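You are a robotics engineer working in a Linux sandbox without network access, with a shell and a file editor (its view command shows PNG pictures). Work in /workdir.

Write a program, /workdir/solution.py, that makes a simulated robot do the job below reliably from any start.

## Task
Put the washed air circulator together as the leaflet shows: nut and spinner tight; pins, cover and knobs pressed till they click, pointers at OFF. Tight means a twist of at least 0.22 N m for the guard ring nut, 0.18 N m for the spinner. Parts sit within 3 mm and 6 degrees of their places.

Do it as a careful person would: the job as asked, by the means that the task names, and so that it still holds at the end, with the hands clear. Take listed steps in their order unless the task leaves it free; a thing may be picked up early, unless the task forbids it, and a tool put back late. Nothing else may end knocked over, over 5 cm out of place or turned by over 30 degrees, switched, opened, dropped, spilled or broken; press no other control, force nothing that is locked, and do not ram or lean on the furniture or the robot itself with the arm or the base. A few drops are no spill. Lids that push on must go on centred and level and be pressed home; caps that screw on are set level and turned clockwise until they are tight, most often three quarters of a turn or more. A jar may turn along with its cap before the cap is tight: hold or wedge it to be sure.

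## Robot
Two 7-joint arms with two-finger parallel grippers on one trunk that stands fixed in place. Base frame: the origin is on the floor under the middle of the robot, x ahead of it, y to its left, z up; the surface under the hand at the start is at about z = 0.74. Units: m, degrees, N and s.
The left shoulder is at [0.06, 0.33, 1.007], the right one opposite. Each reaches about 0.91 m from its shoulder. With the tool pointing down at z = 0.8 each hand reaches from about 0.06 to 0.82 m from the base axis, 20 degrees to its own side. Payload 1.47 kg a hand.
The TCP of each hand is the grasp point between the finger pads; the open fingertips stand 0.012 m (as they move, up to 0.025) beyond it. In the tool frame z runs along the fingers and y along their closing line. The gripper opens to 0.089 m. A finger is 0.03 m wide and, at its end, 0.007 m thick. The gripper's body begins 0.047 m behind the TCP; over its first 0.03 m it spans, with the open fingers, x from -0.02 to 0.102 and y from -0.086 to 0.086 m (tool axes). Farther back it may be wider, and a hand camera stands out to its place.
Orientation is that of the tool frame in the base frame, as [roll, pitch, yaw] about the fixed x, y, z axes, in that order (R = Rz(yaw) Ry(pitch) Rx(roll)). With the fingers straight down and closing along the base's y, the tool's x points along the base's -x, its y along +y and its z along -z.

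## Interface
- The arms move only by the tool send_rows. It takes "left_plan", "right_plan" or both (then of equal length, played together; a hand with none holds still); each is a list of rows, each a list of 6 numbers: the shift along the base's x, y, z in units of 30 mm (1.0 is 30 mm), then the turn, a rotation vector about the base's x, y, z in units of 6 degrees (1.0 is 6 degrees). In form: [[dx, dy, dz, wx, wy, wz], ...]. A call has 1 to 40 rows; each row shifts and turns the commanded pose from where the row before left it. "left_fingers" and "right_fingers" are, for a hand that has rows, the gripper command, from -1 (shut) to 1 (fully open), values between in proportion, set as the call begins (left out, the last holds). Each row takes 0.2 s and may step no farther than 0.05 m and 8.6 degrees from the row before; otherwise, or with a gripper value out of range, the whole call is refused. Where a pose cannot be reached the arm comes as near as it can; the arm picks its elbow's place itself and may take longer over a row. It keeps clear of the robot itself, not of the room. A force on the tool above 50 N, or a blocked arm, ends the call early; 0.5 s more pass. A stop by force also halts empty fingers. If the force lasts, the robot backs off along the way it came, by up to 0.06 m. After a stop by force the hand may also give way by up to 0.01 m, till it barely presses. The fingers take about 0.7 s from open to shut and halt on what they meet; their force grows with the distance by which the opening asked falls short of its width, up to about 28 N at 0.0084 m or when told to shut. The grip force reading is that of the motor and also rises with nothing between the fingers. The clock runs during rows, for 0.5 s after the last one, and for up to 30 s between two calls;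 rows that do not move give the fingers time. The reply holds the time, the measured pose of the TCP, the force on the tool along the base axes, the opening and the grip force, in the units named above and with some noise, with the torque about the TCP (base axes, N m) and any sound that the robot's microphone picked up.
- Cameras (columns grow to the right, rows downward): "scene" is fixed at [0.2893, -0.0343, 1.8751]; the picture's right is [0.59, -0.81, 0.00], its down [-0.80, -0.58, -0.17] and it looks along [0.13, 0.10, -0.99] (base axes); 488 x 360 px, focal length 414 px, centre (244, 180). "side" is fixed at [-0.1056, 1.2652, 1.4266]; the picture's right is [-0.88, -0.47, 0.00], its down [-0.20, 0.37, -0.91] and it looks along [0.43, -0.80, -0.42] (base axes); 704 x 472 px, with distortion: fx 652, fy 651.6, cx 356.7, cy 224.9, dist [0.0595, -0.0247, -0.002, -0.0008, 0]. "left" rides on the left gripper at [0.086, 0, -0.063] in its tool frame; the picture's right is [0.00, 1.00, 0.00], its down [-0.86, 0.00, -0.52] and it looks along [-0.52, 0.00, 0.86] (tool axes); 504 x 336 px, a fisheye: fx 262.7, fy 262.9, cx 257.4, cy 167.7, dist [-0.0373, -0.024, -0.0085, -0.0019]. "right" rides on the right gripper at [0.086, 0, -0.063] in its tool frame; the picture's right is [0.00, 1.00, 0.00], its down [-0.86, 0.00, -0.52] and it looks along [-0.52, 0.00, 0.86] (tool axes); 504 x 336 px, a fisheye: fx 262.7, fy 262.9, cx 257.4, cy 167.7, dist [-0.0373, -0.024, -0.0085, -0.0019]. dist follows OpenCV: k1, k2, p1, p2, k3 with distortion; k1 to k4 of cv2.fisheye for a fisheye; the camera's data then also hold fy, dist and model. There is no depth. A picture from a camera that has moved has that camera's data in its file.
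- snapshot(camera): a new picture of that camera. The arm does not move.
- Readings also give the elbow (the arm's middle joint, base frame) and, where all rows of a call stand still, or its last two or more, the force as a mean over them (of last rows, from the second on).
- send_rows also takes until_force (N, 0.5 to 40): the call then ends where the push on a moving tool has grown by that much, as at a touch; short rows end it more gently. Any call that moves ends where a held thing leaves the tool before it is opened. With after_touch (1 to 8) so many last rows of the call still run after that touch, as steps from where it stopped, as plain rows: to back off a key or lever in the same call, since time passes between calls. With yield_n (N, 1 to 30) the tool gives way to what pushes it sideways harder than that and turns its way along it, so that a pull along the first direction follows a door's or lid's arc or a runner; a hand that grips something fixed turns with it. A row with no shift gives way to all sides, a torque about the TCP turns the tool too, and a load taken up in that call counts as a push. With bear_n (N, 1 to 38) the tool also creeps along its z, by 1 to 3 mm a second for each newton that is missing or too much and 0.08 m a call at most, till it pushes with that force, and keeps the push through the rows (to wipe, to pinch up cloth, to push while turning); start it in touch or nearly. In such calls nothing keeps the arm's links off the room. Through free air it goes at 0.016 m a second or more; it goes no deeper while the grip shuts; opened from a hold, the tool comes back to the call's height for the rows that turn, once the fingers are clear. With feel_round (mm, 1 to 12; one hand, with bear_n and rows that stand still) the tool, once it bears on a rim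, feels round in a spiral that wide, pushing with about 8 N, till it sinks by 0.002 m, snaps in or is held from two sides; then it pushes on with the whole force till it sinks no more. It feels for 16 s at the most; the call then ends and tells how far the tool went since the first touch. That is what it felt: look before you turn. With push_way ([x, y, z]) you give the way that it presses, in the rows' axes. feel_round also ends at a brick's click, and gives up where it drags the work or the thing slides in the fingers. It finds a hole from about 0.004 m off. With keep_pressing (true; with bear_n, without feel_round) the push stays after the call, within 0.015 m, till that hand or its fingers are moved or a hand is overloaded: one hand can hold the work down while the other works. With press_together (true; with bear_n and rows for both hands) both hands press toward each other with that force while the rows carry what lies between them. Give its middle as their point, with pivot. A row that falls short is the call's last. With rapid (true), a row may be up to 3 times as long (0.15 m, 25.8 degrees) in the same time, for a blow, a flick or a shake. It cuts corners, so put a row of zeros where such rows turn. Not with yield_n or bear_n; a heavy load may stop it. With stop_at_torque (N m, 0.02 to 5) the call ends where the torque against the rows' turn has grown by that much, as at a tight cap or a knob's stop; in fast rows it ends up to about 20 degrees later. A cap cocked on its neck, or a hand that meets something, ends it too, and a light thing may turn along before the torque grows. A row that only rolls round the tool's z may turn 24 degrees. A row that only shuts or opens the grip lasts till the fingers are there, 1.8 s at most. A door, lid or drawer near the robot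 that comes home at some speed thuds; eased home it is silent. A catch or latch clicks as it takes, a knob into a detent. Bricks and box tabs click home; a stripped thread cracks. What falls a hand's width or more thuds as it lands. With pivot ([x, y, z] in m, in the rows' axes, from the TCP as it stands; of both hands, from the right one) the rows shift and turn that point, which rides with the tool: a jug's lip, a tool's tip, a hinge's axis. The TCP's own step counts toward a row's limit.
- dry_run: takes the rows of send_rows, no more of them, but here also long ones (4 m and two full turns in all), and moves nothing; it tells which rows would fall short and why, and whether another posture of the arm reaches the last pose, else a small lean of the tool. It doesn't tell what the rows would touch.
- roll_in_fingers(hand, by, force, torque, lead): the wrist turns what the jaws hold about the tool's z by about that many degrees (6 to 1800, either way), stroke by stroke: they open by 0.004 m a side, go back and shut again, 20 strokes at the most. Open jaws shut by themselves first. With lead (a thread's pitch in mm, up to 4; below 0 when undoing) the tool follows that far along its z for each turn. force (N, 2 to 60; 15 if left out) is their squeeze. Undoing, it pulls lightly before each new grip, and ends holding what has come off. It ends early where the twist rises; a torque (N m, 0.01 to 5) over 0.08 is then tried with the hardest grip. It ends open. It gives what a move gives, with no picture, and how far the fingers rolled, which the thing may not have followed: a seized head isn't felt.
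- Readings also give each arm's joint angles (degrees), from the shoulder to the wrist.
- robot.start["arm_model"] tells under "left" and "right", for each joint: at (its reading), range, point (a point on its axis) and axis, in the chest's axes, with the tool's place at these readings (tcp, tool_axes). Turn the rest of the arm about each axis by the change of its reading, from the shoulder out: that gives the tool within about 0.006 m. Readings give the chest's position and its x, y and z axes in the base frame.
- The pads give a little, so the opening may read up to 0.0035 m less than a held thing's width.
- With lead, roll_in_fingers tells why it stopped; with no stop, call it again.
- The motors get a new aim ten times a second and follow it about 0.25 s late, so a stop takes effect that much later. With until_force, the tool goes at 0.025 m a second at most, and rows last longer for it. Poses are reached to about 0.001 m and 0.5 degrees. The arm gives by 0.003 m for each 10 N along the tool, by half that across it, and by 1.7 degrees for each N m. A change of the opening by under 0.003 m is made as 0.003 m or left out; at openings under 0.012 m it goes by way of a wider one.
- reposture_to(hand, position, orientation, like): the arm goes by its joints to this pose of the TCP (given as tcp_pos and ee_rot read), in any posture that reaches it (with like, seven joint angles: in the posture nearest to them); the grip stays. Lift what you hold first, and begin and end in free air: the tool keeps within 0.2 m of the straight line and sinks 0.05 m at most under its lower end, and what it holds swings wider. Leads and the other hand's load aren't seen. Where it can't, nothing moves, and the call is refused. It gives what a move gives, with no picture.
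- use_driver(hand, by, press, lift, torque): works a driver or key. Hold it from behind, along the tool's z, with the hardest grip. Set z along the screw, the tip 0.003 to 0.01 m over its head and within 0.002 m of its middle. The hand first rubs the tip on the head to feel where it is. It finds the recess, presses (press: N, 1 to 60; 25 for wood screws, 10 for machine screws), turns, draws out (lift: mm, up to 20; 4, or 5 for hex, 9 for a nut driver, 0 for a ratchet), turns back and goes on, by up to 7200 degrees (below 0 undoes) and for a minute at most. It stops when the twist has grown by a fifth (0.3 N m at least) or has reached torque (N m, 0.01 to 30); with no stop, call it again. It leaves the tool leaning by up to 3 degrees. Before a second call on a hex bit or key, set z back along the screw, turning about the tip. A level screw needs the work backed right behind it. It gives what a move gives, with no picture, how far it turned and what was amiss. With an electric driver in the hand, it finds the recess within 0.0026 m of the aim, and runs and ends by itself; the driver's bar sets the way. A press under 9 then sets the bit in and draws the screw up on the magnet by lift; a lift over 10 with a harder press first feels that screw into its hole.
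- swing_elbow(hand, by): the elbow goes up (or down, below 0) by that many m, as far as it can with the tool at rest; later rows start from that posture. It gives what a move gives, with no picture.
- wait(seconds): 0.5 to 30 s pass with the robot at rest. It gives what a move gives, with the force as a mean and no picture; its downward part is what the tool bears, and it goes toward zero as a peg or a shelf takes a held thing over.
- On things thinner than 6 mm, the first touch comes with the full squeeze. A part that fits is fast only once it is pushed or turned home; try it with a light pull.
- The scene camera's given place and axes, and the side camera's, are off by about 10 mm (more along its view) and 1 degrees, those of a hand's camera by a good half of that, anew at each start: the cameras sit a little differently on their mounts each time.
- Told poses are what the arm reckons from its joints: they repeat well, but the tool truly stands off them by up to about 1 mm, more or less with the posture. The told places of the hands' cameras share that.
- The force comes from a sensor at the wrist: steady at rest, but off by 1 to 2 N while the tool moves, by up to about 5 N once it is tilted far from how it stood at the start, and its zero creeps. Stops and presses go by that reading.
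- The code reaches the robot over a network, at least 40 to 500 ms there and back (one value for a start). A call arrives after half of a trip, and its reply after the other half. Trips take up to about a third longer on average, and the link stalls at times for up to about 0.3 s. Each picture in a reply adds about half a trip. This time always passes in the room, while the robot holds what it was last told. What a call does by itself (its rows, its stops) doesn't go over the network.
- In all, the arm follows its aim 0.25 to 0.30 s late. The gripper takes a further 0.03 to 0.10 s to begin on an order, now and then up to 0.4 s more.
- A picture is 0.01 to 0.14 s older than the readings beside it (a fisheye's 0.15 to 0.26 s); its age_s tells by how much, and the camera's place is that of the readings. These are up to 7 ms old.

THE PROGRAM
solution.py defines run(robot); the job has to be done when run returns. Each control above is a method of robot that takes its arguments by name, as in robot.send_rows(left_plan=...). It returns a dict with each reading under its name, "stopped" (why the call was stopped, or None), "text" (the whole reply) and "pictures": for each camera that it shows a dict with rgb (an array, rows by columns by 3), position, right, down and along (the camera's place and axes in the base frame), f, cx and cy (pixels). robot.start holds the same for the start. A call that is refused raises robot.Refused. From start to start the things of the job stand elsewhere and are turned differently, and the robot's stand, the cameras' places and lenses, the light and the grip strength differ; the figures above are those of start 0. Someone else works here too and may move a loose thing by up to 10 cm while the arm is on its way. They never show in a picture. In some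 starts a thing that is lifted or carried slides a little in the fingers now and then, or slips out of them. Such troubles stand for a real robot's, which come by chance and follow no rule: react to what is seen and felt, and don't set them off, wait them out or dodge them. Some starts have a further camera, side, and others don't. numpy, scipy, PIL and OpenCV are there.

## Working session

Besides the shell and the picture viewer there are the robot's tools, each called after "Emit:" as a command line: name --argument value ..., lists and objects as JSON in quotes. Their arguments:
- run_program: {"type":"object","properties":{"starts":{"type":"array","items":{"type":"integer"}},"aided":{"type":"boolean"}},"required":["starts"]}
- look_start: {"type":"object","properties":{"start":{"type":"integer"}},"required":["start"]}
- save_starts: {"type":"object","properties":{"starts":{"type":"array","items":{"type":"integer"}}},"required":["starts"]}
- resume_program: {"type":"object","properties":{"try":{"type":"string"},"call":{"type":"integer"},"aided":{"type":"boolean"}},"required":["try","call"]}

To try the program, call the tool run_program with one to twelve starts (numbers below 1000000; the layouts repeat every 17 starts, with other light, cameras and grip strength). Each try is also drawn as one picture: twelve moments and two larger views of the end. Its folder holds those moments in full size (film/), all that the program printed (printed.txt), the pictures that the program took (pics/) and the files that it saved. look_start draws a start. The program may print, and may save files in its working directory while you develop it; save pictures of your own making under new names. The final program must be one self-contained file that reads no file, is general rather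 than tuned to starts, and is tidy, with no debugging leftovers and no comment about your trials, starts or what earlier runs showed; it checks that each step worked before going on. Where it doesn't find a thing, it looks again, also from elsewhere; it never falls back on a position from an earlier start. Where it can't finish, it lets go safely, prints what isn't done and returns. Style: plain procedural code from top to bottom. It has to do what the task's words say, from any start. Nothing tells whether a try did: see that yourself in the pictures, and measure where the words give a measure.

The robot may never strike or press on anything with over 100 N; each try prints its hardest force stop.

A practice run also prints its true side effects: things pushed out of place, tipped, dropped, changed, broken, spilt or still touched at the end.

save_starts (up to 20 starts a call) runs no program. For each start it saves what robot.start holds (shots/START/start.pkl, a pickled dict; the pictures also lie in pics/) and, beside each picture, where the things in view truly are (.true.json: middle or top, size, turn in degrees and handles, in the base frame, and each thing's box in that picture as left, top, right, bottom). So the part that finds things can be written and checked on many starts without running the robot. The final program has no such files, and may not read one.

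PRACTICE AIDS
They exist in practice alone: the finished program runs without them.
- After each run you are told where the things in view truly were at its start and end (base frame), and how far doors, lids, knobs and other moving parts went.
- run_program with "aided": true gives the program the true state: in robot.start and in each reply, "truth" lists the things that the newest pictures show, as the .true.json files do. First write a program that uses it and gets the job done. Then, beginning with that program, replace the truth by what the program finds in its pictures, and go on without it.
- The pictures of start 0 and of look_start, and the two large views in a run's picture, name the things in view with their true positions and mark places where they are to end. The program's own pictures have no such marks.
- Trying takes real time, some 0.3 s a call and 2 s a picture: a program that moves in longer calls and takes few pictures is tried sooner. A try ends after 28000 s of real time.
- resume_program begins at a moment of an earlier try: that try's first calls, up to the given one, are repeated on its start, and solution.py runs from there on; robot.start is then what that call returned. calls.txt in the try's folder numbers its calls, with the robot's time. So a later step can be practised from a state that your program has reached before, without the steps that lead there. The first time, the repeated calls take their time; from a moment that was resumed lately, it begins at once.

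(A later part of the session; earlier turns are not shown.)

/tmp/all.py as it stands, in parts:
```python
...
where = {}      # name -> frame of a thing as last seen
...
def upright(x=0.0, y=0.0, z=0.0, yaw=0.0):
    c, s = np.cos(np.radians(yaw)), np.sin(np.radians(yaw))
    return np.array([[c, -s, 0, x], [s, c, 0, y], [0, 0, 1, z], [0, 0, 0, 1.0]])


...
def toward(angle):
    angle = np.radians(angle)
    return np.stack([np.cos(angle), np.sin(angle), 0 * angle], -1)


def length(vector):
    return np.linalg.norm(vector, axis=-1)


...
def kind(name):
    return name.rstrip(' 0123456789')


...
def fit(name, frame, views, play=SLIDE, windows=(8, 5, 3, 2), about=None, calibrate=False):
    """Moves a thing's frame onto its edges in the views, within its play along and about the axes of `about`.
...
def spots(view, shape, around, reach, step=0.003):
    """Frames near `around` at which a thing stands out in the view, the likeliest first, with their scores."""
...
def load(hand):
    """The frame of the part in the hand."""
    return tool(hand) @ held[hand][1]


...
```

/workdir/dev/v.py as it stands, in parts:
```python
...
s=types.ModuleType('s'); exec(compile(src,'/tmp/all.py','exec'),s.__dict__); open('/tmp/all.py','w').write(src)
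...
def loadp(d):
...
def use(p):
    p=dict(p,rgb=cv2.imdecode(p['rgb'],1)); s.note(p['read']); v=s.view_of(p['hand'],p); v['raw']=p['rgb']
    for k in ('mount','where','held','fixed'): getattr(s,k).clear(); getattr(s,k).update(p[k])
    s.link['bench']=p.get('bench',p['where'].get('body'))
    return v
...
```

```bash
cd /workdir; cat src/j_pins.py src/k_job.py; cat dev/tail.py; cat dev/mk.sh
```

```text
# ---------------------------------------------------------------- the pins

PINS = [name for name in PARTS if kind(name) == 'pin']
DICE = np.random.default_rng(0)


def sockets():
    return [frame for name, frame in where.items() if kind(name) == 'socket']


def pin_hand(name):
    return 'left' if where[name][1, 3] > 0.15 else 'right'


def pin_from(name, views):
    """How a pin lies or stands where its head was seen, and the share of its edges that agree."""
    head = apply(where[name], HEAD)
    guesses = [lying(upright(*head[:2], floor(head), yaw)) for yaw in range(0, 360, 30)]
    guesses += [raised(frame, 0.003) for frame in sockets() if length((frame[:3, 3] - head)[:2]) < 0.02]
    fits = [max((refit(name, guess, views, (8, 5, 3, 2)) for guess in guesses), key=lambda found: found[1])]
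    frame = fits[0][0]
    if not stands(frame) and clearance(apply(frame, np.outer([0, 0.004, 0.008], UP)), PINS).min() < 0.002:
        fits += [refit(name, lying(bed(frame), tilt), views, (8, 5, 3, 2)) for tilt in (8, 14, 20, 26)]
    return max(fits, key=lambda found: found[1])


def study_pins(name):
    """Looks closely at a pin, and at the sockets and other pins that lie near it."""
    hand = pin_hand(name)
    call_on(hand)
    point = apply(where[name], HEAD)
    views = [look(hand, point, 0.17, turn, lean) for turn, lean in ((55, 0), (-55, 0), (0, 30))]
    for socket in [thing for thing in where if kind(thing) == 'socket' and length(where[thing][:3, 3] - point) < 0.1]:
        frame, share = fit('socket', where[socket], views, SLIDE, (5, 3, 2))
        if share > 0.5:
            where[socket] = frame
    for near in [pin for pin in PINS if pin in set(where) - fixed and length(apply(where[pin], HEAD) - point) < 0.07]:
        frame, share = pin_from(near, views)
        if share > 0.4:
            where[near] = frame
        elif near == name:
            del where[name]
            raise Setback('the pin is not where it was')


def bed(frame):
    """The upright frame on the floor under a lying pin's head, with the stem along its -x."""
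    head = apply(frame, HEAD)
    return upright(*head[:2], floor(head), heading(frame[:3, 2]))


def slanted_grips():
    """Tool frames, in a lying pin's frame, that take its head from so far behind that it can be turned upright."""
    grips = [tips_at(np.array([0.002, 0, 0.0015]), 180, lean, 0.014, -0.015) for lean in (57, 62, 52)]
    return inverse(lying(np.eye(4))) @ np.array(grips)


# Ways to pinch a lying pin: across its head, end to end, and by the head's two faces above the stem. Each has the hand's
# turn from the pin's axis, the width, the two spots to be pressed, and how far the fingertips may go past them.
PINCHES = [(turn + flip, width, np.array(spots), depths) for turn, width, spots, depths in (
    (0, 0.014, [(0, -0.007, 0.02), (0, 0.007, 0.02)], (0.0015, 0.008)),
    (90, 0.027, [(0, 0, 0), (0, 0, 0.027)], (0.0015, 0.008)),
    (90, 0.014, [(-0.006, 0, 0.013), (-0.006, 0, 0.027)], (0.002, 0.003))) for flip in (0, 180)]


def pin_grips(settings, hand, name, turn, width, spots):
    """Costs, tool frames and gaps of grips on a lying pin; in a narrow place only a corner of the pads gets round it.

    The settings are the hand's skew and lean, how far the spots lie in from the pads' tips and off their middle,
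    and how far along the head it is taken. The fingers' slanted backs may wedge the tray aside a little.
    """
    pin, (skew, lean, deep, offset, along) = where[name], settings
    spots = apply(pin, spots + np.outer(along * (turn % 180 == 0), UP)[:, None])
    frames = tool_frame(np.c_[spots.mean(1), heading(pin[:3, 2]) + turn + skew, lean])
    corners = [(0, side * radius, z) for side in (-1, 1) for radius, z in ((0.003, 0.027 - width), (0.007, 0.013), (0.007, 0.027))]
    across = apply(inverse(frames) @ pin, corners)[..., 1]
    frames[:, :3, 3] = apply(frames, np.c_[-offset, (across.max(1) + across.min(1)) / 2, deep - fingertip(width)][:, None])[:, 0]
    gaps, on_pad, shut = np.ptp(across, axis=1) + 0.004, apply(inverse(frames), spots), finger_points(width, 0.003, 0.27)
    points = apply(frames, shut + np.sign(shut * [0, 1, 0]) * (gaps - width)[:, None, None] / 2)
    margins = [np.minimum(0.015 - abs(on_pad[..., 0]), fingertip(width) - on_pad[..., 2]).min(1),
               clearance(np.hstack([points, apply(frames, shut)]), fixed | {name}).min(1),
               3 * (points[..., 2].min(1) - bed(pin)[2, 3]),
               clearance(apply(frames, hand_points(width, 0.03)[len(finger_points(width, 0.03)):]), [name], True).min(1)]
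    costs = (np.maximum(1 - np.array(margins) / 0.0045, 0) ** 2).sum(0)
    return costs + 0.3 * burden(strain(hand, frames)) + abs(skew) / 100 + abs(lean) / 300, frames, gaps


def any_grip(hand, name):
    """The tool frame, width and gap that get round a lying pin best, whichever way it then sits in the fingers."""
    options = []
    for *pinch, depths in PINCHES[:6 if where[name][2, 2] > -0.05 else 4]:
        bounds = [(-25, 25), (-30, 56), depths, (-0.0135, 0.0135), (-0.005, 0.005)]
        best = differential_evolution(lambda settings: pin_grips(settings, hand, name, *pinch)[0], bounds, maxiter=25, popsize=12,
                                      seed=DICE, polish=False, updating='deferred', vectorized=True)
        costs, frames, gaps = pin_grips(best.x[:, None], hand, name, *pinch)
        options.append((costs[0] + DICE.uniform(0, 0.2), frames[0], pinch[1], gaps[0]))
    return min(options, key=lambda option: option[0])[1:]


def lay_out(name):
    """Takes a lying pin from wherever it is and lays it in the open, with its stem pointing away from the right arm."""
    hand = pin_hand(name)
    frame, width, gap = any_grip(hand, name)
    grip, slanted = inverse(lying(bed(where[name]))) @ frame, slanted_grips()[0]
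    points = [apply(where['tray 1'], (x, y, 0.004)) for x in (-0.03, 0.02, 0.07) for y in (-0.07, 0, 0.07)]
    turns_off = np.array([0, 15, -15, 30, -30, 60, -60, 90, -90, 135, -135, 180])
    spots = np.array([lying(upright(*point, bearing('right', point) + 180 + turn)) for point in points for turn in turns_off])
    costs = 3 * burden(strain(hand, spots @ grip), crowding(spots @ grip, width, width + 0.02, [name]))
    costs += np.minimum(burden(strain('right', spots @ slanted), crowding(spots @ slanted, 0.014, 0.04, [name])), 8)
    spot = spots[np.argmin(costs + np.tile(abs(turns_off), len(points)) / 30)]
    call_on(hand)
    fingers(hand, gap)
    travel(hand, raised(frame, 0.04))
    grasp(hand, name, frame, width, 0.0015, 0.002)
    if glide(hand, raised(aim[hand], 0.005), step=0.002, rest=2) or push(hand)[2] < -1.2:
        glide(hand, frame, step=0.002)
        let_go(hand)
        raise Setback('the pin does not come free')
    lift(hand, 0.025)
    travel(hand, raised(spot @ grip, 0.025))
    settle(hand, raised(spot @ grip, 0.012))
    bear_down(hand, raised(spot @ grip, -0.006), 2)
    let_go(hand, spot)


def stand_up(name):
    """Stands a lying pin in the first free socket that is handy."""
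    taken = [frame[:3, 3] for pin, frame in where.items() if pin in PINS and stands(frame)]
    free = [all_round(raised(frame, 0.010)) for frame in sockets() if all(length(frame[:3, 3] - point) > 0.015 for point in taken)]
    for _ in range(3):
        cost, hand, grip, seat = min((choose(name, slanted_grips(), seats, ['right']) for seats in free), key=lambda way: max(way[0], 2.5))
        if cost < 3.2 and where[name][2, 2] > -0.05:
            pick(hand, name, grip)
            insert(hand, seat, 0.006, 0.0025)
            return let_go(hand, raised(seat, -0.007))
        lay_out(name)
        study_pins(name)
    raise Setback('the pin does not come to lie in the open')


def next_pin(name):
    """Gives the name to the handiest loose pin: one that stands, else the one with most room round it."""
    find(name)
    ring = 0.02 * toward(np.arange(0, 360, 30.0))
    best = max((pin for pin in PINS if pin in where and pin not in fixed),
               key=lambda pin: stands(where[pin]) + np.minimum(clearance(apply(where[pin], HEAD) + ring, [pin]), 0.01).mean())
    where[best], where[name] = where[name], where[best]


# ---------------------------------------------------------------- the steps of the leaflet

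def bring(name, seats, depth, slack):
    """Takes a part from where it was last seen to one of its seats, given in the body's frame. Returns the hand and the seat."""
    _, hand, grip, seat = choose(name, upright_grips(kind(name)), where['body'] @ seats)
    if not hand:
        raise Setback(f'there is no way to take the {kind(name)}')
    seat = inverse(where['body']) @ seat
    locate(hand)
    pick(hand, name, grip)
    insert(hand, where['body'] @ seat, depth, slack)
    return hand, where['body'] @ seat


def install(name, seats, depth, slack=0.002):
    hand, seat = bring(name, seats, depth, slack)
    fixed.add(name)
    let_go(hand, seat)


def fit_knob(name):
    seat = upright(*STEMS[int(name[-1]) - 1], 0.028)[None]
    if name not in fixed:
        find(name)
        install(name, seat, 0.010)
    for _ in range(3):
        if name in fast:
            return
        view = look(link['hand'], apply(where[name], 0.017 * UP), 0.16, 0, 40)
        frame, share = read_pointer(where[name], view)
        if max(share, fit('knob', where[name], [view])[1]) < 0.35:
            forget(name)
            raise Setback('the knob is not on its stem')
        if share < 0.5 or abs(heading((inverse(where['body']) @ frame)[:3, 0])) < 4:
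            return press(name)
        where[name] = frame
        install(name, seat, 0.010)
    raise Setback('the knob does not point at OFF')


def fit_rear_guard(name):
    if name not in fixed:
        find(name)
        install(name, upright(z=0.100)[None], 0.018)
    frame, share = fit(name, where[name], two_views(link['hand'], 0.12), FLAT)
    if share < 0.4:
        raise Setback('the rear guard is not seen on its place')
    where[name] = frame


def fit_nut(name):
    if name not in turns:
        find(name)
        install(name, all_round(upright(z=0.110)), 0.008)
        turns[name] = 0
    tighten(name, 0.0013, 0.109, 0.22)
    where[name] = on_body(z=0.103)


def fit_impeller(name):
    if name not in fixed:
        find(name)
        install(name, all_round(upright(z=0.124)), 0.037)


def fit_spinner(name):
    if name not in turns:
        find(name)
        install(name, all_round(upright(z=0.157)), 0.004, 0.0015)
        turns[name] = 0
    tighten(name, 0.0012, 0.155, 0.18)
    where[name] = on_body(z=0.150)


def fit_front_guard(name):
    seat = inverse(where['body']) @ raised(where['rear guard'], 0.036)
    lugs = [(x, y, 0) for x, y in LUGS]
    if name not in fixed:
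        find(name)
        install(name, seat[None], 0.005)
    for allowed in (0.0022, 0.0026, 0.003):
        frame, share = fit(name, where[name], two_views(link['hand'], 0.14), FLAT)
        if share < 0.4:
            raise Setback('the front guard is not seen on its place')
        where[name] = frame
        if length(apply(frame, lugs) - apply(where['body'] @ seat, lugs)).max() < allowed:
            return
        install(name, seat[None], 0.005)
    raise Setback('the lugs of the guards do not meet')


def work_in(hand, name):
    """Works a pin that is in the front guard's lug on into the rear guard's, moving the loose front guard round about."""
    seat, clicks = raised(load(hand), (where['rear guard'] - load(hand))[2, 3] + 0.037), link['clicks']
    for shift in PROBES:
        probe(hand, shift @ seat, 10)
        if (load(hand) - seat)[2, 3] < 0.002:
            bear_down(hand, raised(tool(hand), -0.01 * (link['clicks'] == clicks)), 20, 0.003)
            fixed.add(name)
            if link['clicks'] > clicks:
                fast.add(name)
            return let_go(hand)
    raise Setback('the pin does not go into the rear guard')


def fit_pin(name):
    if name not in fixed:
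        next_pin(name)
        study_pins(name)
        if not stands(where[name]):
            stand_up(name)
            study_pins(name)
        if not stands(where[name]):
            raise Setback('the pin does not stand in its socket')
        seat = inverse(where['body']) @ where['front guard'] @ upright(*LUGS[PINS.index(name)], 0.006)
        work_in(bring(name, all_round(seat), 0.003, 0.0015)[0], name)
    if name not in fast:
        press(name)


def fit_cover(name):
    if name not in fixed:
        find(name)
        install(name, all_round(inverse(where['body']) @ raised(where['front guard'], 0.048)), 0.006, 0.004)
    if name not in fast:
        press(name)


# ---------------------------------------------------------------- the job

def put_back(hand):
    """Returns the held part to where it was taken."""
    back = where[held[hand][0]] @ inverse(held[hand][1])
    lift(hand, 0.02)
    travel(hand, raised(back, 0.03))
    settle(hand, raised(back, 0.015))
    bear_down(hand, raised(back, -0.004))
    let_go(hand)


def recover():
    """Frees the hand at work after a setback."""
    hand = link['hand']
    if wall_gap(hand, reading(hand, 'joint angles')) < -0.01:
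        note(link['robot'].swing_elbow(hand=hand, by=0.1))
    aim[hand] = tool(hand)
    if holds(hand):
        return put_back(hand)
    if hand in held:
        forget(held.pop(hand)[0])
    if room(hand, aim[hand]) < 0.02:
        fingers(hand, min(reading(hand, 'opening') + 0.006, WIDE))
        lift(hand, 0.03)


def set_down():
    """Lowers a part that is still held onto whatever lies below it, and lets go."""
    hand = link['hand']
    if holds(hand):
        glide(hand, raised(aim[hand], TABLE - load(hand)[2, 3]), step=0.005, until_force=4)
        let_go(hand)


def persist(step, *arguments, tries=9):
    """Does a step, and after a setback frees the hand and does it again. Tells whether it worked."""
    for attempt in range(tries):
        try:
            if attempt:
                recover()
            step(*arguments)
            return True
        except (Setback, link['robot'].Refused) as trouble:
            print(f'Setback: {trouble}')
    return False


def run(robot):
    link.update(robot=robot, hand='left')
    note(robot.start)
    fixed.add('body')
    for hand in HANDS:
        aim[hand], mount[hand] = tool(hand), np.zeros(6)
    ready = persist(find_body, tries=2) and all(persist(calibrate, hand) and persist(survey, hand) for hand in HANDS)
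    steps = {'knob 1': fit_knob, 'knob 2': fit_knob, 'rear guard': fit_rear_guard, 'nut': fit_nut, 'impeller': fit_impeller,
             'spinner': fit_spinner, 'front guard': fit_front_guard, **dict.fromkeys(PINS, fit_pin), 'cover': fit_cover}
    for name in list(steps):
        if not (ready and persist(steps[name], name)):
            break
        del steps[name]
    if steps and ready:
        persist(recover, tries=2)
        persist(set_down, tries=1)
    for hand in HANDS if ready else ():
        persist(park, hand, tries=2)
    print('Not done: ' + ', '.join(steps) if steps else 'The air circulator is put together.')


# ======================= development log (not part of the program)
import pickle, functools, time, traceback
DEV = dict(log=open('log.txt', 'w'), snaps=[], depth=0, truth=[], calls=0)
np.set_printoptions(precision=1, suppress=True, linewidth=200)
DEV_NAMES={'fan body':'body','rear guard':'rear guard','fan impeller':'impeller','front guard':'front guard','guard ring nut':'nut','spinner':'spinner','centre cover':'cover','locking pin':'pin','control knob':'knob','guard tray':'tray','blade tray':'tray'}
def dlog(*a):
    print('%6.1f'%link['reply'].get('time_s',0) if 'reply' in link else '', '#%d'%DEV['calls'], ' '*DEV['depth'], *a, file=DEV['log']); DEV['log'].flush()
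def dtruth(k,F):
    out=[]; k={'pointer':'knob','rim':'rear guard'}.get(k,k)
    for t in DEV['truth']:
        if DEV_NAMES.get(t['name'])!=k: continue
        c=np.array(t['centre'],float); h={'body':.161,'rear guard':.041,'front guard':.054,'knob':.0165,'nut':.014,'spinner':.018,'cover':.018,'impeller':.026,'pin':.027,'tray':.02}[k]
        off={'body':0.025,'rear guard':-0.0043,'front guard':0.009,'impeller':-0.0033}.get(k,0)
        mine=apply(F,[-off,0,h/2]); out.append((length(mine-c),'err %s true %s yaw %s/%.0f tilt %s/%.0f'%((mine-c)*1000,t['centre'],t['yaw'],heading(F[:3,2]) if F[2,2]<0.7 else heading(F[:3,0])-90,t['tilt'],np.degrees(np.arccos(np.clip(F[2,2],-1,1))))))
    return min(out)[1] if out else ''
def dpose(F):
    p=tool_pose(F); return '(%.4f %.4f %.4f s%.0f l%.0f)'%tuple(p)
class DevRobot:
    def __init__(s,r): s.r=r; s.start=r.start; s.Refused=r.Refused
    def __getattr__(s,n):
        def f(**kw):
            DEV['calls']+=1
            try: r=getattr(s.r,n)(**kw)
            except s.Refused as e:
                DEV['calls']-=1; dlog('REFUSED',n,np.array(kw.get('position',0))*1000,np.array(kw.get('like',0)).round(),'from',reading(kw.get('hand','right'),'joint angles').round(),str(e)[:300]); raise
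            if n=='snapshot':
                p=dict(r['pictures'][kw['camera']]); DEV['truth']=r.get('truth') or []
                p.update(read={k:v for k,v in link['reply'].items() if k not in('pictures','text','truth')},truth=r.get('truth'),hand=kw['camera'],mount={h:m.copy() for h,m in mount.items()},where=dict(where),held=dict(held),call=DEV['calls'],fixed=set(fixed),bench=link.get('bench'),fast=set(fast),turns=dict(turns))
                p['rgb']=cv2.imencode('.jpg',p['rgb'],[cv2.IMWRITE_JPEG_QUALITY,97,cv2.IMWRITE_JPEG_SAMPLING_FACTOR,cv2.IMWRITE_JPEG_SAMPLING_FACTOR_444])[1]
                with open('snaps.pks','ab') as g: pickle.dump(p,g)
                return r
            h=kw.get('hand') or ('left' if 'left_plan' in kw else 'right'); old=link['reply']; link['reply']=r
            ex={k:v for k,v in r.items() if k not in('stopped','text','time_s','chest position','chest axes','truth','pictures','stops so far') and not k.startswith(('left','right','stopped in'))}
            opts={k:v for k,v in kw.items() if not k.endswith('_plan') and k not in('hand','position','orientation','like')}
            dlog('.',n[:4],h[0],len(kw.get(h+'_plan',[])),opts or '',dpose(tool(h)),'F',r.get(h+'_mean force',r[h+'_wrist_force']),'Tz',r[h+'_torque'][2],'o',r[h+'_opening'],'q3 %.0f q7 %.0f q5 %.0f q6 %.0f'%tuple(r[h+'_joint angles'][i] for i in(2,6,4,5)),'ey %.3f'%r[h+'_elbow'][1],(r['stopped'] or '')[:150],ex or '')
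            link['reply']=old
            return r
        return f
def dwrap(n,after=None):
    f=globals().get(n)
    if f is None: return
    @functools.wraps(f)
    def g(*a,**k):
        quiet=n in('fit','refit','choose')
        if not quiet: dlog('>',n,*[x for x in a if isinstance(x,(str,int,float))])
        DEV['depth']+=1
        try: r=f(*a,**k)
        except Exception as e: dlog('!',n,repr(e)); raise
        finally: DEV['depth']-=1
        if after: after(r,*a,**k)
        return r
    globals()[n]=g
def dfit(r,name,frame,views,*a,**k):
    if not DEV.get('mute'): dlog('fit',name,'moved',(r[0]-frame)[:3,3]*1000,'share %.2f'%r[1],dtruth(kind(name),r[0]))
def dmute(n):
    f=globals()[n]
    def g(*a,**k):
        DEV['mute']=True
        try: return f(*a,**k)
        finally: DEV['mute']=False
    globals()[n]=g
dmute('sightings'); dmute('best_spot'); dmute('study_pins')
dwrap('study_pins',lambda r,n: [dlog('  ',p,dtruth('pin',where[p])) for p in PINS if p in where and p not in fixed])
dwrap('any_grip',lambda r,*a: dlog('  grip',dpose(r[0]),r[1:],'crowd',crowding(r[0],r[1],r[2],[a[1]],0.003),'strain',strain(a[0],r[0])))
dwrap('fit',dfit)
dwrap('choose',lambda r,*a,**k: dlog('choose',a[0],'cost %.2f'%r[0],*([r[1],dpose(where[a[0]]@r[2]),dpose(r[3]@r[2])] if r[1] else [])))
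dwrap('survey',lambda r,*a,**k: dlog('  seen',*['%s(%.0f,%.0f)'%(n,*(1000*apply(inverse(where['body']),where[n][:3,3])[:2])) for n in PARTS if n in where and n not in fixed]))
dwrap('calibrate',lambda r,h: dlog('  mount',mount[h]*1000))
dwrap('regard',lambda r,h,**k: dlog('  in hand',held[h][1][:3,3]*1000,dtruth(kind(held[h][0]),load(h))))
for n in [n for n in list(globals()) if n.startswith('fit_')]+'pick insert bring work_in caught let_go press tighten install find recover put_back stand_up lay_out locate grasp examine'.split(): dwrap(n)
dev_run=run
def run(robot):
    try: dev_run(DevRobot(robot))
    except Exception as e:
        dlog(traceback.format_exc()); print(repr(e))
cd /workdir; cat src/[a-z]_*.py dev/tail.py $@ > solution.py; python -c "import ast;ast.parse(open('solution.py').read())"
```

```bash
cd /workdir/dev; cat lays.py; python lays.py 029 | cut -c1-230; cat mock.py | head -80
```

```text
import re,sys,glob
for d in sorted(glob.glob(f'/workdir/runs/{sys.argv[1]}_start*'),key=lambda d:int(d.split('start')[1])):
    pins={}; out=[]; name=None
    for l in open(d+'/log.txt'):
        m=re.search(r'  (pin \d) err .* true (\[.*\]) yaw .*/(-?\d+) tilt (\d+)',l)
        if m and 'fit' not in l: pins[m.group(1)]=(int(m.group(3)),m.group(2),m.group(4))
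        m=re.search(r'> lay_out (pin \d)',l)
        if m: name=m.group(1)
        m=re.search(r'  grip \(.* s(-?\d+) l(-?\d+)\) \(([\d.]+), .*crowd ([\d.]+)',l)
        if m:
            turn=(int(m.group(1))-pins[name][0])%180 if name in pins else -1; t='END' if float(m.group(3))>0.02 else 'FACE' if 45<turn<135 else 'side'
            out.append('%s:%s l%s c%.1f t%s'%(name[-1],t,m.group(2),float(m.group(4)),pins.get(name,'???')[2]))
        m=re.search(r'! lay_out Setback\(.(.*)',l)
        if m: out[-1]+=' !'+('FORCE' if 'limit' in l else 'LEFT' if 'left the' in l else m.group(1)[4:25])
    print(d.split('start')[1],' | '.join(out))
17 1:FACE l-12 c0.0 t91 !FORCE | 2:FACE l-23 c0.7 t91 | 3:side l-29 c0.7 t101 | 3:END l0 c0.0 t91
18 2:side l-0 c0.0 t91 | 3:side l-25 c1.0 t91 !fingers met something | 3:side l-27 c1.0 t91 !fingers met something | 3:side l-27 c1.0 t91 !fingers met something | 3:side l-24 c1.0 t91 !fingers met something | 3:side l-23 c0.7 t91
19 1:END l0 c0.0 t91 | 2:END l-0 c0.5 t91
21 1:side l0 c0.0 t91 | 2:side l0 c0.0 t91 | 3:side l6 c0.5 t111
22 2:END l-0 c0.2 t91 | 3:FACE l-30 c0.9 t91
23 1:side l0 c0.0 t91 | 2:side l-1 c0.0 t91 | 3:END l-0 c0.0 t91
24 1:side l-0 c0.0 t91 | 2:FACE l-7 c0.4 t91 | 3:FACE l-20 c0.2 t91 !LEFT | 3:side l-0 c0.0 t91
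27 1:side l-0 c0.0 t91 | 2:FACE l-0 c0.0 t91 | 3:FACE l-11 c0.3 t91
28 1:side l0 c0.0 t91 | 3:FACE l0 c0.5 t91 !FORCE
29 2:END l-0 c0.1 t91 | 3:FACE l-10 c0.3 t91
30 2:side l-0 c0.0 t91 | 3:side l0 c0.0 t91
32 2:side l50 c0.6 t105 !right arm was stopped | 2:side l-29 c0.6 t106 | 3:FACE l-19 c0.3 t91
# kinematic mock of the robot: catches logic errors and checks the travel paths
from t9 import *
import traceback
class Mock:
    class Refused(Exception): pass
    def __init__(m,st):
        m.start=st; m.F={h:s.tool(h) for h in s.HANDS}; m.q={h:s.reading(h,'joint angles') for h in s.HANDS}; m.o={h:0.0888 for h in s.HANDS}
        m.n=dict(rows=0,repo=0); m.gap=9; m.room=(9,); m.heard=None
    def wall(m,g,h,how):
        m.gap=min(m.gap,g)
        if g<-0.004: print('   wall %.4f'%g,STEP[0],h,how,pp(m.F[h]),m.q[h].round(),[f.name for f in traceback.extract_stack()][-8:-3])
    def reply(m):
        r=dict(stopped=None,heard=m.heard); m.heard=None
        for h in s.HANDS:
            r.update({h+'_tcp_pos':m.F[h][:3,3],h+'_ee_rot':Rotation.from_matrix(m.F[h][:3,:3]).as_euler('xyz',degrees=True),h+'_wrist_force':np.zeros(3),h+'_torque':np.zeros(3),h+'_opening':m.o[h],h+'_joint angles':m.q[h]})
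        return r
    def send_rows(m,**k):
        h='left' if 'left_plan' in k else 'right'; m.n['rows']+=1; assert 1<=len(k[h+'_plan'])<=40
        for row in k[h+'_plan']:
            row=np.array(row); assert s.length(row[:3])*0.03<=0.05,row; assert s.length(row[3:])*6<=8.6 or abs(abs(row[3:]@m.F[h][:3,2])-s.length(row[3:]))<1e-3,row
            G=np.eye(4); G[:3,:3]=Rotation.from_rotvec(row[3:]*6,degrees=True).as_matrix()@m.F[h][:3,:3]; G[:3,3]=m.F[h][:3,3]+0.03*row[:3]; m.F[h]=G
        m.q[h]=s.posture(h,m.F[h])[1]; m.wall(s.wall_gap(h,m.q[h]),h,'rows')
        if h+'_fingers' in k: m.o[h]=max((k[h+'_fingers']+1)/2*0.0888,WIDTH[0] if k[h+'_fingers']==-1 else 0)
        if PRESS[0] and m.o[h]==0 and m.F[h][2,3]<PRESS[0]: m.heard='snap'
        return m.reply()
    def reposture_to(m,hand,position,orientation,like):
        m.n['repo']+=1; J=np.linspace(m.q[hand],like,30); m.wall(s.wall_gap(hand,J).min(),hand,'repo')
        r=s.room(hand,s.reckon(hand,J)).min()
        if r<0.012: print('   room %.4f'%r,STEP[0],hand,pp(m.F[hand]),m.q[hand].round(),np.round(position,3),np.round(like),[f.name for f in traceback.extract_stack()][-7:-2])
        if r<m.room[0]: m.room=(round(r,4),STEP[0],hand)
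        m.q[hand]=np.array(like); m.F[hand]=s.nudge(np.r_[position,Rotation.from_euler('xyz',orientation,degrees=True).as_rotvec()]); return m.reply()
WIDTH=[0]; PRESS=[0]; STEP=['']
s.snap=lambda h:dict(hand=h,told=s.tool(h)@s.CAMERA); s.fit=lambda n,f,*a,**k:(f,0.9); s.read_pointer=lambda f,v:(f,0.9); s.spots=lambda *a:[]
def wrap(n,pre,post=lambda:0):
    f=getattr(s,n)
    def g(*a,**k):
        pre(*a)
        try: return f(*a,**k)
        finally: post()
    setattr(s,n,g)
wrap('grasp',lambda h,n,f,w,*a:WIDTH.__setitem__(0,w),lambda:WIDTH.__setitem__(0,0))
wrap('press',lambda n:PRESS.__setitem__(0,s.where[n][2,3]+s.BULK[s.kind(n)][0][1]+0.028),lambda:PRESS.__setitem__(0,0))
def survey(hand,variant=0):
    s.call_on(hand)
    for y in (0.17,0.36): s.look(hand,s.on_bench(-0.07,s.SIDE[hand]*y,0.01)[:3,3],0.30,(0,35,-35)[variant%3],25)
def tighten(name,*a): s.locate('left'); s.fast.add(name)
def calibrate(hand):
    s.call_on(hand); point=s.on_body(-0.03,0,0.06)[:3,3]; way=np.sign(s.reading(hand,'joint angles')[6])*s.SIDE[hand] or 1
    for turn,lean in ((125,-5),(65,25),(0,45),(0,10),(-65,25),(-125,-5)): s.look(hand,point,0.23,way*turn,lean)
s.survey,s.tighten,s.calibrate,s.find_body=survey,tighten,calibrate,lambda:None
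s.pin_from=lambda n,v:(s.where[n],0.9)
for n in [n for n in dir(s) if n.startswith('fit_')]: wrap(n,lambda name:STEP.__setitem__(0,name))
ch=s.choose
def choose(n,*a):
    r=ch(n,*a)
    if r[1] and r[0]>2.5 and len(a)<3: print('   choose',n,'%.1f'%r[0],r[1],pp(s.where[n]@r[2]),pp(r[3]@r[2]),'strain %.2f %.2f'%(s.strain(r[1],s.where[n]@r[2]),s.strain(r[1],r[3]@r[2])))
    return r
s.choose=choose
for S in map(int,sys.argv[1:]):
    setup(S); s.held.clear(); s.fast.clear(); s.turns.clear(); m=Mock(s.link['robot'].start); t=time.time(); STEP[0]='start'
    try: s.run(m)
    except Exception as e: print(repr(e))
    print(S,m.n,'wall gap %.4f'%m.gap,'room',m.room,'%.0fs'%(time.time()-t),flush=True)
```

```bash
cd /workdir; for d in runs/029_start*; do echo $d $(grep -v " \. " $d/log.txt | awk '/> locate/{on=1;best=0;n=0;next} on&&/ fit (front guard|rim|body)/{for(i=1;i<=NF;i++) if($i=="share"){s=$(i+1); if(s>best)best=s; n++}; nm=$4; next} on{printf "%s:%.2f(%d) ", substr(nm,1,1), best, n; on=0}'); done; cat dev/v.py | head -60
```

```text
runs/029_start17 b:0.83(1) b:0.83(1) b:0.82(1) r:0.85(1) r:0.77(1) r:0.84(1) r:0.80(1) r:0.87(1) r:0.88(1) f:0.94(1) f:0.73(1) f:0.65(1) f:0.50(21)
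runs/029_start18 b:0.88(1) b:0.79(1) b:0.84(1) r:0.83(1) r:0.86(1) r:0.85(1) r:0.86(1) r:0.85(1) r:0.83(1) f:0.93(1) f:0.78(1) f:0.58(1) f:0.51(21)
runs/029_start19 b:0.85(1) b:0.86(1) b:0.88(1) r:0.86(1) r:0.86(1) r:0.88(1) r:0.86(1) r:0.85(1) r:0.87(1) f:0.90(1) f:0.76(1) f:0.55(1) f:0.46(21)
runs/029_start21 b:0.85(1) b:0.82(1) b:0.85(1) r:0.85(1) r:0.81(1) r:0.80(1) r:0.84(1) r:0.85(1) r:0.87(1) f:0.88(1) f:0.73(1) f:0.56(1) f:0.47(21) f:0.45(21)
runs/029_start22 b:0.81(1) b:0.80(1) b:0.76(1) r:0.89(1) r:0.87(1) r:0.86(1) r:0.87(1) r:0.87(1) r:0.91(1) f:0.88(1) f:0.72(1) f:0.57(1) f:0.52(21)
runs/029_start23 b:0.77(1) b:0.78(1) b:0.83(1) r:0.88(1) r:0.83(1) r:0.85(1) r:0.87(1) r:0.86(1) r:0.90(1) f:0.90(1) f:0.79(1) f:0.62(1) f:0.49(21)
runs/029_start24 b:0.85(1) b:0.85(1) b:0.89(1) b:0.83(1) r:0.85(1) r:0.77(1) r:0.79(1) r:0.79(1) r:0.83(1) r:0.84(1) f:0.89(1) f:0.79(1) f:0.56(1) f:0.51(21)
runs/029_start27 b:0.82(1) b:0.74(1) b:0.88(1) r:0.80(1) r:0.83(1) r:0.81(1) r:0.83(1) r:0.84(1) r:0.85(1) f:0.94(1) f:0.75(1) f:0.60(1) f:0.55(21)
runs/029_start28 b:0.82(1) b:0.80(1) b:0.79(1) r:0.87(1) r:0.88(1) r:0.89(1) r:0.89(1) r:0.86(1) r:0.87(1) f:0.95(1) f:0.78(1) f:0.62(1) f:0.50(21)
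runs/029_start29 b:0.77(1) b:0.78(1) b:0.73(1) r:0.81(1) r:0.83(1) r:0.64(1) r:0.79(1) r:0.75(1) r:0.82(1) r:0.86(1) f:0.90(1) f:0.71(1) f:0.55(1) f:0.39(21) f:0.47(21)
runs/029_start30 b:0.82(1) b:0.86(1) b:0.84(1) r:0.83(1) r:0.84(1) r:0.79(1) r:0.82(1) r:0.81(1) r:0.84(1) f:0.91(1) f:0.67(1) f:0.56(1) f:0.50(21)
runs/029_start32 b:0.82(1) b:0.85(1) b:0.82(1) r:0.88(1) r:0.83(1) r:0.85(1) r:0.89(1) r:0.84(1) r:0.87(1) f:0.88(1) f:0.77(1) f:0.60(1) f:0.49(21)
import sys,pickle,glob,types,time,json,os
import numpy as np,cv2
src=''.join(open(f).read() for f in sorted(glob.glob('/workdir/src/[a-z]_*.py')))
s=types.ModuleType('s'); exec(compile(src,'/tmp/all.py','exec'),s.__dict__); open('/tmp/all.py','w').write(src)
np.set_printoptions(precision=2,suppress=True,linewidth=200)
def load(d):
    P=pickle.load(open(d+'/snaps.pkl','rb')); S=int(d.rstrip('/').split('start')[-1])
    st=pickle.load(open(f'/workdir/shots/{S%17}/start.pkl','rb')); s.link['robot']=types.SimpleNamespace(start=st)
    V={}
    for n,p in P.items():
        h=p.get('hand','right'); s.note(p['read']); V[n]=s.view_of(h,p); V[n]['raw']=p['rgb']
    for h in s.HANDS: s.mount[h]=np.zeros(6)
    s.where.clear()
    return V
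def overlay(v,name,frame,size=420,window=2,pad=8):
    pts,pix,ac,n=s.match(v,name,frame,window)
    tc=s.inverse(s.eye(v))@frame
    allp=s.edges(s.kind(name),s.inverse(tc)[:3,3])[0]; allp=allp[s.in_sight(v,s.apply(frame,allp))]
    if len(allp)<2: return np.zeros((size,size,3),np.uint8)
    U=s.project(v,s.apply(tc,allp)); u=s.project(v,s.apply(tc,pts))
    lo,hi=U.min(0)-pad,U.max(0)+pad; k=min(size/(hi-lo).max(),9); lo=(lo+hi)/2-size/k/2
    im=cv2.warpAffine(v['rgb'],np.array([[k,0,-lo[0]*k],[0,k,-lo[1]*k]]),(size,size),flags=cv2.INTER_CUBIC)
    im=np.clip(im*min(2.0,235/max(np.percentile(im,99),1)),0,255).astype(np.uint8)
    for a in U: cv2.circle(im,tuple(np.round((a-lo)*k).astype(int)),1,(255,0,255),-1)
    for a,b in zip(u,pix): cv2.circle(im,tuple(np.round((a-lo)*k).astype(int)),1,(255,0,0) if np.linalg.norm(a-b)>0.8 else (0,255,0),-1)
    return np.ascontiguousarray(im[::-1,::-1])
def label(im,t): cv2.putText(im,str(t),(4,im.shape[0]-6),0,0.5,(255,255,0),1); return im
def sheet(ims,f='/tmp/a.png',w=4):
    ims=list(ims)
    while len(ims)%w: ims.append(np.zeros_like(ims[0]))
    cv2.imwrite(f,np.vstack([np.hstack(ims[i:i+w]) for i in range(0,len(ims),w)])[...,::-1])
def xyw(F): return np.r_[F[:3,3]*1000,s.heading(F[:3,0])]
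from scipy.spatial.transform import Rotation
NAMES={'fan body':'body','rear guard':'rear guard','fan impeller':'impeller','front guard':'front guard','guard ring nut':'nut','spinner':'spinner','centre cover':'cover','locking pin':'pin','control knob':'knob','guard tray':'tray','blade tray':'tray'}
def truth_frames(T):
    out=[]
    for t in T:
        k=NAMES.get(t['name'])
        if not k: continue
        c=np.array(t['centre'],float); yaw=t['yaw']+90; z=t['foot_top_z'][0]
        off={'body':0.025,'rear guard':-0.0043,'front guard':0.009}.get(k,0)
        F=s.upright(c[0],c[1],z,yaw)@s.upright(off)
        if k=='pin' and t['tilt']>45:
            F=s.upright(*c,t['yaw'])@s.nudge(np.r_[0,0,0,0,np.radians(t['tilt']),0])@s.upright(z=-0.0135)
        out.append((k,F,t))
    return out
def calibrate(V,hands='LR'):
    for H in hands:
        vs=[V[f'{H}cal{i}'] for i in range(6)]
        B=[F for k,F,t in truth_frames(vs[2]['truth']) if k=='body'][0]
        F,q=s.fit('body',B,vs,s.FLAT,(20,14,9,6,4,3,2,2),calibrate=True); s.where['body']=F
def loadp(d):
    if not os.path.exists(d): d=glob.glob('/workdir/runs/%03d_start%s'%(int(d.split(':')[0]),d.split(':')[1]))[0]
    S=int(d.rstrip('/').split('start')[-1]); s.link['robot']=types.SimpleNamespace(start=pickle.load(open(f'/workdir/shots/{S%17}/start.pkl','rb')))
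    P={}
    with open(d+'/snaps.pks','rb') as f:
        while True:
            try: p=pickle.load(f)
            except EOFError: break
            P[p['call']]=p
```

```bash
cd /workdir/dev; sed -n 60,80p v.py; cat > t60.py <<'EOF'
from v import *
rng=np.random.default_rng(0)
for S in (17,19,21,29,30):
    P=loadp(f'29:{S}')
    L=[int(l.split()[1][1:]) for l in open(f'/workdir/runs/029_start{S}/log.txt') if '> locate' in l]
    for c in L[-2:]:
        ks=[k for k in sorted(P) if k>c][:2]
        V=[use(P[k]) if 'use' in globals() else P[k] for k in ks]
        old=s.where['front guard']
        f,q=s.fit('front guard',old,V,(0.02,0.02,0.002,0,0,0.2),(12,8,5,3,2))
        wrong=[]
        for i in range(14):
            g=s.upright(*(rng.uniform(0.012,0.06)*s.toward(rng.uniform(0,360))))@old@s.upright(yaw=rng.uniform(-20,20))
            f2,q2=s.fit('front guard',g,V,(0.02,0.02,0.002,0,0,0.2),(12,8,5,3,2))
            if s.length((f2-f)[:3,3])>0.002: wrong.append(q2)
        print(S,c,sum(s.kind(p)=='pin' for p in s.fixed),'right %.2f'%q,'wrong max %.2f'%max(wrong),[round(x,2) for _,x in s.spots(V[0],'front guard',old,0.11,0.005)[:2]],[(s.length((x-f)[:3,3])*1000).round(1) for x,_ in s.spots(V[0],'front guard',old,0.11,0.005)[:2]])
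EOF
```

```text
            P[p['call']]=p
    return P
def use(p):
    p=dict(p,rgb=cv2.imdecode(p['rgb'],1)); s.note(p['read']); v=s.view_of(p['hand'],p); v['raw']=p['rgb']
    for k in ('mount','where','held','fixed'): getattr(s,k).clear(); getattr(s,k).update(p[k])
    s.link['bench']=p.get('bench',p['where'].get('body'))
    return v
def nearest_truth(v,k,F):
    G=[g for kk,g,_ in truth_frames(v['truth'] or []) if kk==k]
    return min(G,key=lambda g:s.length((g-F)[:3,3])) if G else None
```

```bash
cd /workdir/dev; python t60.py
```

```text
17 1101 2 right 0.65 wrong max 0.35 [np.float32(0.73), np.float32(0.53)] [np.float64(1.0), np.float64(114.4)]
17 1159 3 right 0.50 wrong max 0.28 [np.float32(0.75), np.float32(0.51)] [np.float64(1.0), np.float64(110.3)]
19 988 2 right 0.56 wrong max 0.30 [np.float32(0.69), np.float32(0.53)] [np.float64(0.9), np.float64(75.1)]
19 1073 3 right 0.46 wrong max 0.31 [np.float32(0.73), np.float32(0.52)] [np.float64(0.5), np.float64(74.8)]
21 1128 3 right 0.50 wrong max 0.26 [np.float32(0.64), np.float32(0.55)] [np.float64(1.0), np.float64(106.9)]
21 1153 3 right 0.45 wrong max 0.23 [np.float32(0.67), np.float32(0.56)] [np.float64(1.1), np.float64(107.4)]
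29 1094 3 right 0.40 wrong max 0.27 [np.float32(0.65), np.float32(0.52)] [np.float64(0.9), np.float64(112.3)]
29 1111 3 right 0.46 wrong max 0.24 [np.float32(0.66), np.float32(0.52)] [np.float64(0.4), np.float64(112.5)]
30 947 2 right 0.56 wrong max 0.27 [np.float32(0.63), np.float32(0.52)] [np.float64(0.2), np.float64(117.1)]
30 1005 3 right 0.45 wrong max 0.24 [np.float32(0.65), np.float32(0.47)] [np.float64(0.7), np.float64(120.7)]
```

```bash
cd /workdir; awk '/> fit_cover/{on=1} on' runs/029_start21/log.txt | grep -v "fit front guard" | cut -c1-220 | head -50; python - <<'EOF'
import json,glob
T=json.load(open(glob.glob('/workdir/shots/4/pics/*scene*.true.json')[0]))
for t in (T if isinstance(T,list) else T['things']): print(t['name'],t.get('centre'),t.get('yaw'))
EOF
```

```text
1760.8 #1119  > fit_cover cover
1760.8 #1119   > find cover
1760.8 #1119    > survey right 0
1762.0 #1120     . send l 2  (0.6672 0.1759 0.9611 s-30 l0) F [-1.1, 0.2, 0.1] Tz 0.01 o 0.0 q3 2 q7 -15 q5 -1 q6 73 ey 0.285  
1764.1 #1121     . repo l 0  (0.3791 0.5008 0.9999 s25 l5) F [-0.8, 0.4, 0.0] Tz 0.0 o 0.0 q3 -1 q7 -3 q5 0 q6 63 ey 0.292  
1765.2 #1122     . send l 2  (0.3808 0.4995 0.9997 s25 l5) F [-0.9, 0.0, -0.2] Tz 0.01 o 0.0 q3 -0 q7 -3 q5 0 q6 63 ey 0.293  
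1767.6 #1123     . repo r 0  (0.5329 -0.0893 0.9540 s27 l25) F [0.0, -0.3, -0.3] Tz 0.03 o 0.0887 q3 3 q7 -0 q5 1 q6 26 ey -0.310  
1768.8 #1124     . send r 2  (0.5331 -0.0895 0.9560 s27 l25) F [0.3, -0.4, -0.2] Tz 0.05 o 0.0887 q3 3 q7 -1 q5 1 q6 26 ey -0.311  
1771.3 #1126     . repo r 0  (0.5307 -0.2724 0.9548 s7 l25) F [0.2, -0.3, -0.1] Tz 0.03 o 0.0887 q3 -0 q7 0 q5 -0 q6 25 ey -0.332  
1773.3 #1127     . send r 2  (0.5307 -0.2724 0.9547 s7 l25) F [0.2, -0.4, -0.3] Tz 0.03 o 0.0887 q3 -0 q7 0 q5 -0 q6 25 ey -0.332  
1773.3 #1128     fit tray moved [ 0.1 -0.2  0. ] share 0.90 err [ 1.  -0.3  0. ] true [0.592, -0.194, 0.75] yaw -90.0/-91 tilt 0/0
1773.3 #1128      seen cover(-65,-140)
1773.3 #1128   > install cover 0.006 0.004
1773.3 #1128    > bring cover 0.006 0.004
1773.3 #1128     choose cover cost 0.98 left (0.5444 -0.0455 0.7783 s-135 l8) (0.6216 0.0896 0.9583 s-20 l8)
1773.3 #1128     > locate left
1777.1 #1129      . repo r 0  (0.2302 -0.3301 0.9997 s0 l5) F [0.5, -0.2, -0.2] Tz 0.01 o 0.0887 q3 0 q7 -0 q5 0 q6 88 ey -0.330  
1778.2 #1130      . send r 2  (0.2304 -0.3301 0.9998 s0 l5) F [0.5, -0.3, -0.2] Tz 0.01 o 0.0887 q3 -0 q7 -0 q5 0 q6 88 ey -0.330  
1781.0 #1131      . repo l 0  (0.5610 0.0705 0.9970 s22 l37) F [-0.8, 0.8, 0.4] Tz -0.08 o 0.0 q3 1 q7 86 q5 -44 q6 48 ey 0.285  
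1782.1 #1132      . send l 2  (0.5612 0.0711 0.9870 s21 l37) F [-0.8, 0.9, 0.4] Tz -0.08 o 0.0 q3 1 q7 86 q5 -45 q6 46 ey 0.284  
1783.8 #1133      . send l 1 {'left_fingers': 1.0} (0.5611 0.0709 0.9866 s21 l37) F [-0.89, 0.94, 0.37] Tz -0.1 o 0.0887 q3 1 q7 86 q5 -45 q6 46 ey 0.284  
1788.5 #1135      . repo l 0  (0.5918 0.1405 0.9864 s-68 l37) F [-1.3, 0.2, -0.1] Tz 0.12 o 0.0887 q3 2 q7 -86 q5 45 q6 46 ey 0.316  
1789.6 #1136      . send l 2  (0.5910 0.1393 0.9872 s-68 l37) F [-1.0, -0.1, 0.0] Tz 0.1 o 0.0887 q3 2 q7 -86 q5 45 q6 46 ey 0.316  
1789.6 #1137     > pick left cover
1793.0 #1138      . send l 1 {'left_fingers': 0.23873873873873874} (0.5911 0.1393 0.9873 s-68 l37) F [-1.12, -0.02, -0.44] Tz 0.11 o 0.0549 q3 2 q7 -86 q5 45 q6 46 ey 0.316  
1795.0 #1139      . repo l 0  (0.5444 -0.0455 0.9830 s-135 l8) F [-1.0, 0.3, 0.0] Tz 0.03 o 0.0549 q3 2 q7 -102 q5 7 q6 78 ey 0.223  
1797.3 #1140      . send l 8  (0.5445 -0.0458 0.8238 s-135 l8) F [-0.9, 0.1, 0.0] Tz 0.03 o 0.0549 q3 4 q7 -104 q5 7 q6 56 ey 0.210  
1797.3 #1141      fit cover moved [-0.5  0.4  0. ] share 0.78 err [ 0.3  1.4 -1. ] true [0.544, -0.046, 0.754] yaw -123.0/-90 tilt 2/0
1797.3 #1141      > grasp left cover 0.042
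1799.3 #1142       . send l 5 {'until_force': 6} (0.5444 -0.0452 0.8125 s-135 l8) F [-1.1, 0.1, 0.3] Tz 0.04 o 0.0549 q3 2 q7 -104 q5 8 q6 54 ey 0.205 stopped in row 3 (left hand): the force on the tool changed by as muc
1799.3 #1142       ! grasp Setback('the left hand met something')
1799.3 #1142      ! pick Setback('the left hand met something')
1799.3 #1142     ! bring Setback('the left hand met something')
1799.3 #1142    ! install Setback('the left hand met something')
1799.3 #1142   ! fit_cover Setback('the left hand met something')
1799.3 #1142  > recover
1800.4 #1143   . send l 1 {'left_fingers': 0.3716216216216215} (0.5443 -0.0452 0.8126 s-135 l8) F [-0.9, 0.0, 0.14] Tz 0.03 o 0.0608 q3 4 q7 -104 q5 7 q6 54 ey 0.208  
1802.3 #1144   . send l 6  (0.5444 -0.0452 0.8433 s-135 l8) F [-0.9, -0.1, -0.3] Tz 0.02 o 0.0608 q3 4 q7 -103 q5 6 q6 58 ey 0.214  
1802.3 #1144  > fit_cover cover
1802.3 #1144   > find cover
1802.3 #1144    > survey right 0
1804.8 #1145     . send l 7  (0.5445 -0.0458 0.9826 s-135 l8) F [-0.8, 0.4, -0.4] Tz 0.02 o 0.0608 q3 5 q7 -100 q5 5 q6 77 ey 0.227  
1807.7 #1146     . repo l 0  (0.3794 0.5002 1.0000 s25 l5) F [-0.9, 0.3, 0.0] Tz 0.0 o 0.0608 q3 -0 q7 -3 q5 0 q6 63 ey 0.292  
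1808.9 #1147     . send l 2  (0.3806 0.4995 0.9996 s25 l5) F [-1.2, -0.2, -0.2] Tz 0.01 o 0.0608 q3 -0 q7 -3 q5 0 q6 64 ey 0.293  
1811.4 #1148     . repo r 0  (0.5328 -0.0889 0.9548 s27 l25) F [0.5, -0.5, 0.0] Tz 0.04 o 0.0887 q3 2 q7 1 q5 -0 q6 26 ey -0.310  
1812.5 #1149     . send r 2  (0.5329 -0.0892 0.9548 s27 l25) F [0.4, -0.7, -0.2] Tz 0.06 o 0.0887 q3 2 q7 -0 q5 0 q6 26 ey -0.310  
1814.2 #1151     . repo r 0  (0.5298 -0.2727 0.9550 s7 l25) F [0.2, -0.3, -0.4] Tz 0.03 o 0.0887 q3 -1 q7 -0 q5 0 q6 25 ey -0.332  
1815.3 #1152     . send r 2  (0.5315 -0.2730 0.9547 s7 l25) F [0.2, -0.7, -0.3] Tz 0.05 o 0.0887 q3 -0 q7 1 q5 -1 q6 26 ey -0.332  
1815.3 #1153     fit tray moved [0.1 0.1 0. ] share 0.96 err [ 0.7 -0.2  0. ] true [0.592, -0.194, 0.75] yaw -90.0/-90 tilt 0/0
1815.3 #1153      seen cover(-65,-141)
fan body [0.595, 0.09, 0.82] -90.0
rear guard [0.627, 0.437, 0.764] -90.0
fan impeller [0.519, 0.291, 0.757] -90.0
front guard [0.633, -0.253, 0.771] -90.0
guard ring nut [0.695, -0.08, 0.751] -90.0
spinner [0.536, -0.113, 0.753] -105.0
centre cover [0.54, -0.047, 0.754] -122.0
locking pin [0.504, -0.191, 0.751] -34.0
locking pin [0.498, -0.245, 0.751] -47.0
locking pin [0.526, -0.366, 0.752] -103.0
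control knob [0.455, -0.05, 0.752] 57.0
control knob [0.453, -0.132, 0.752] -99.0
guard tray [0.59, -0.195, 0.75] -90.0
```

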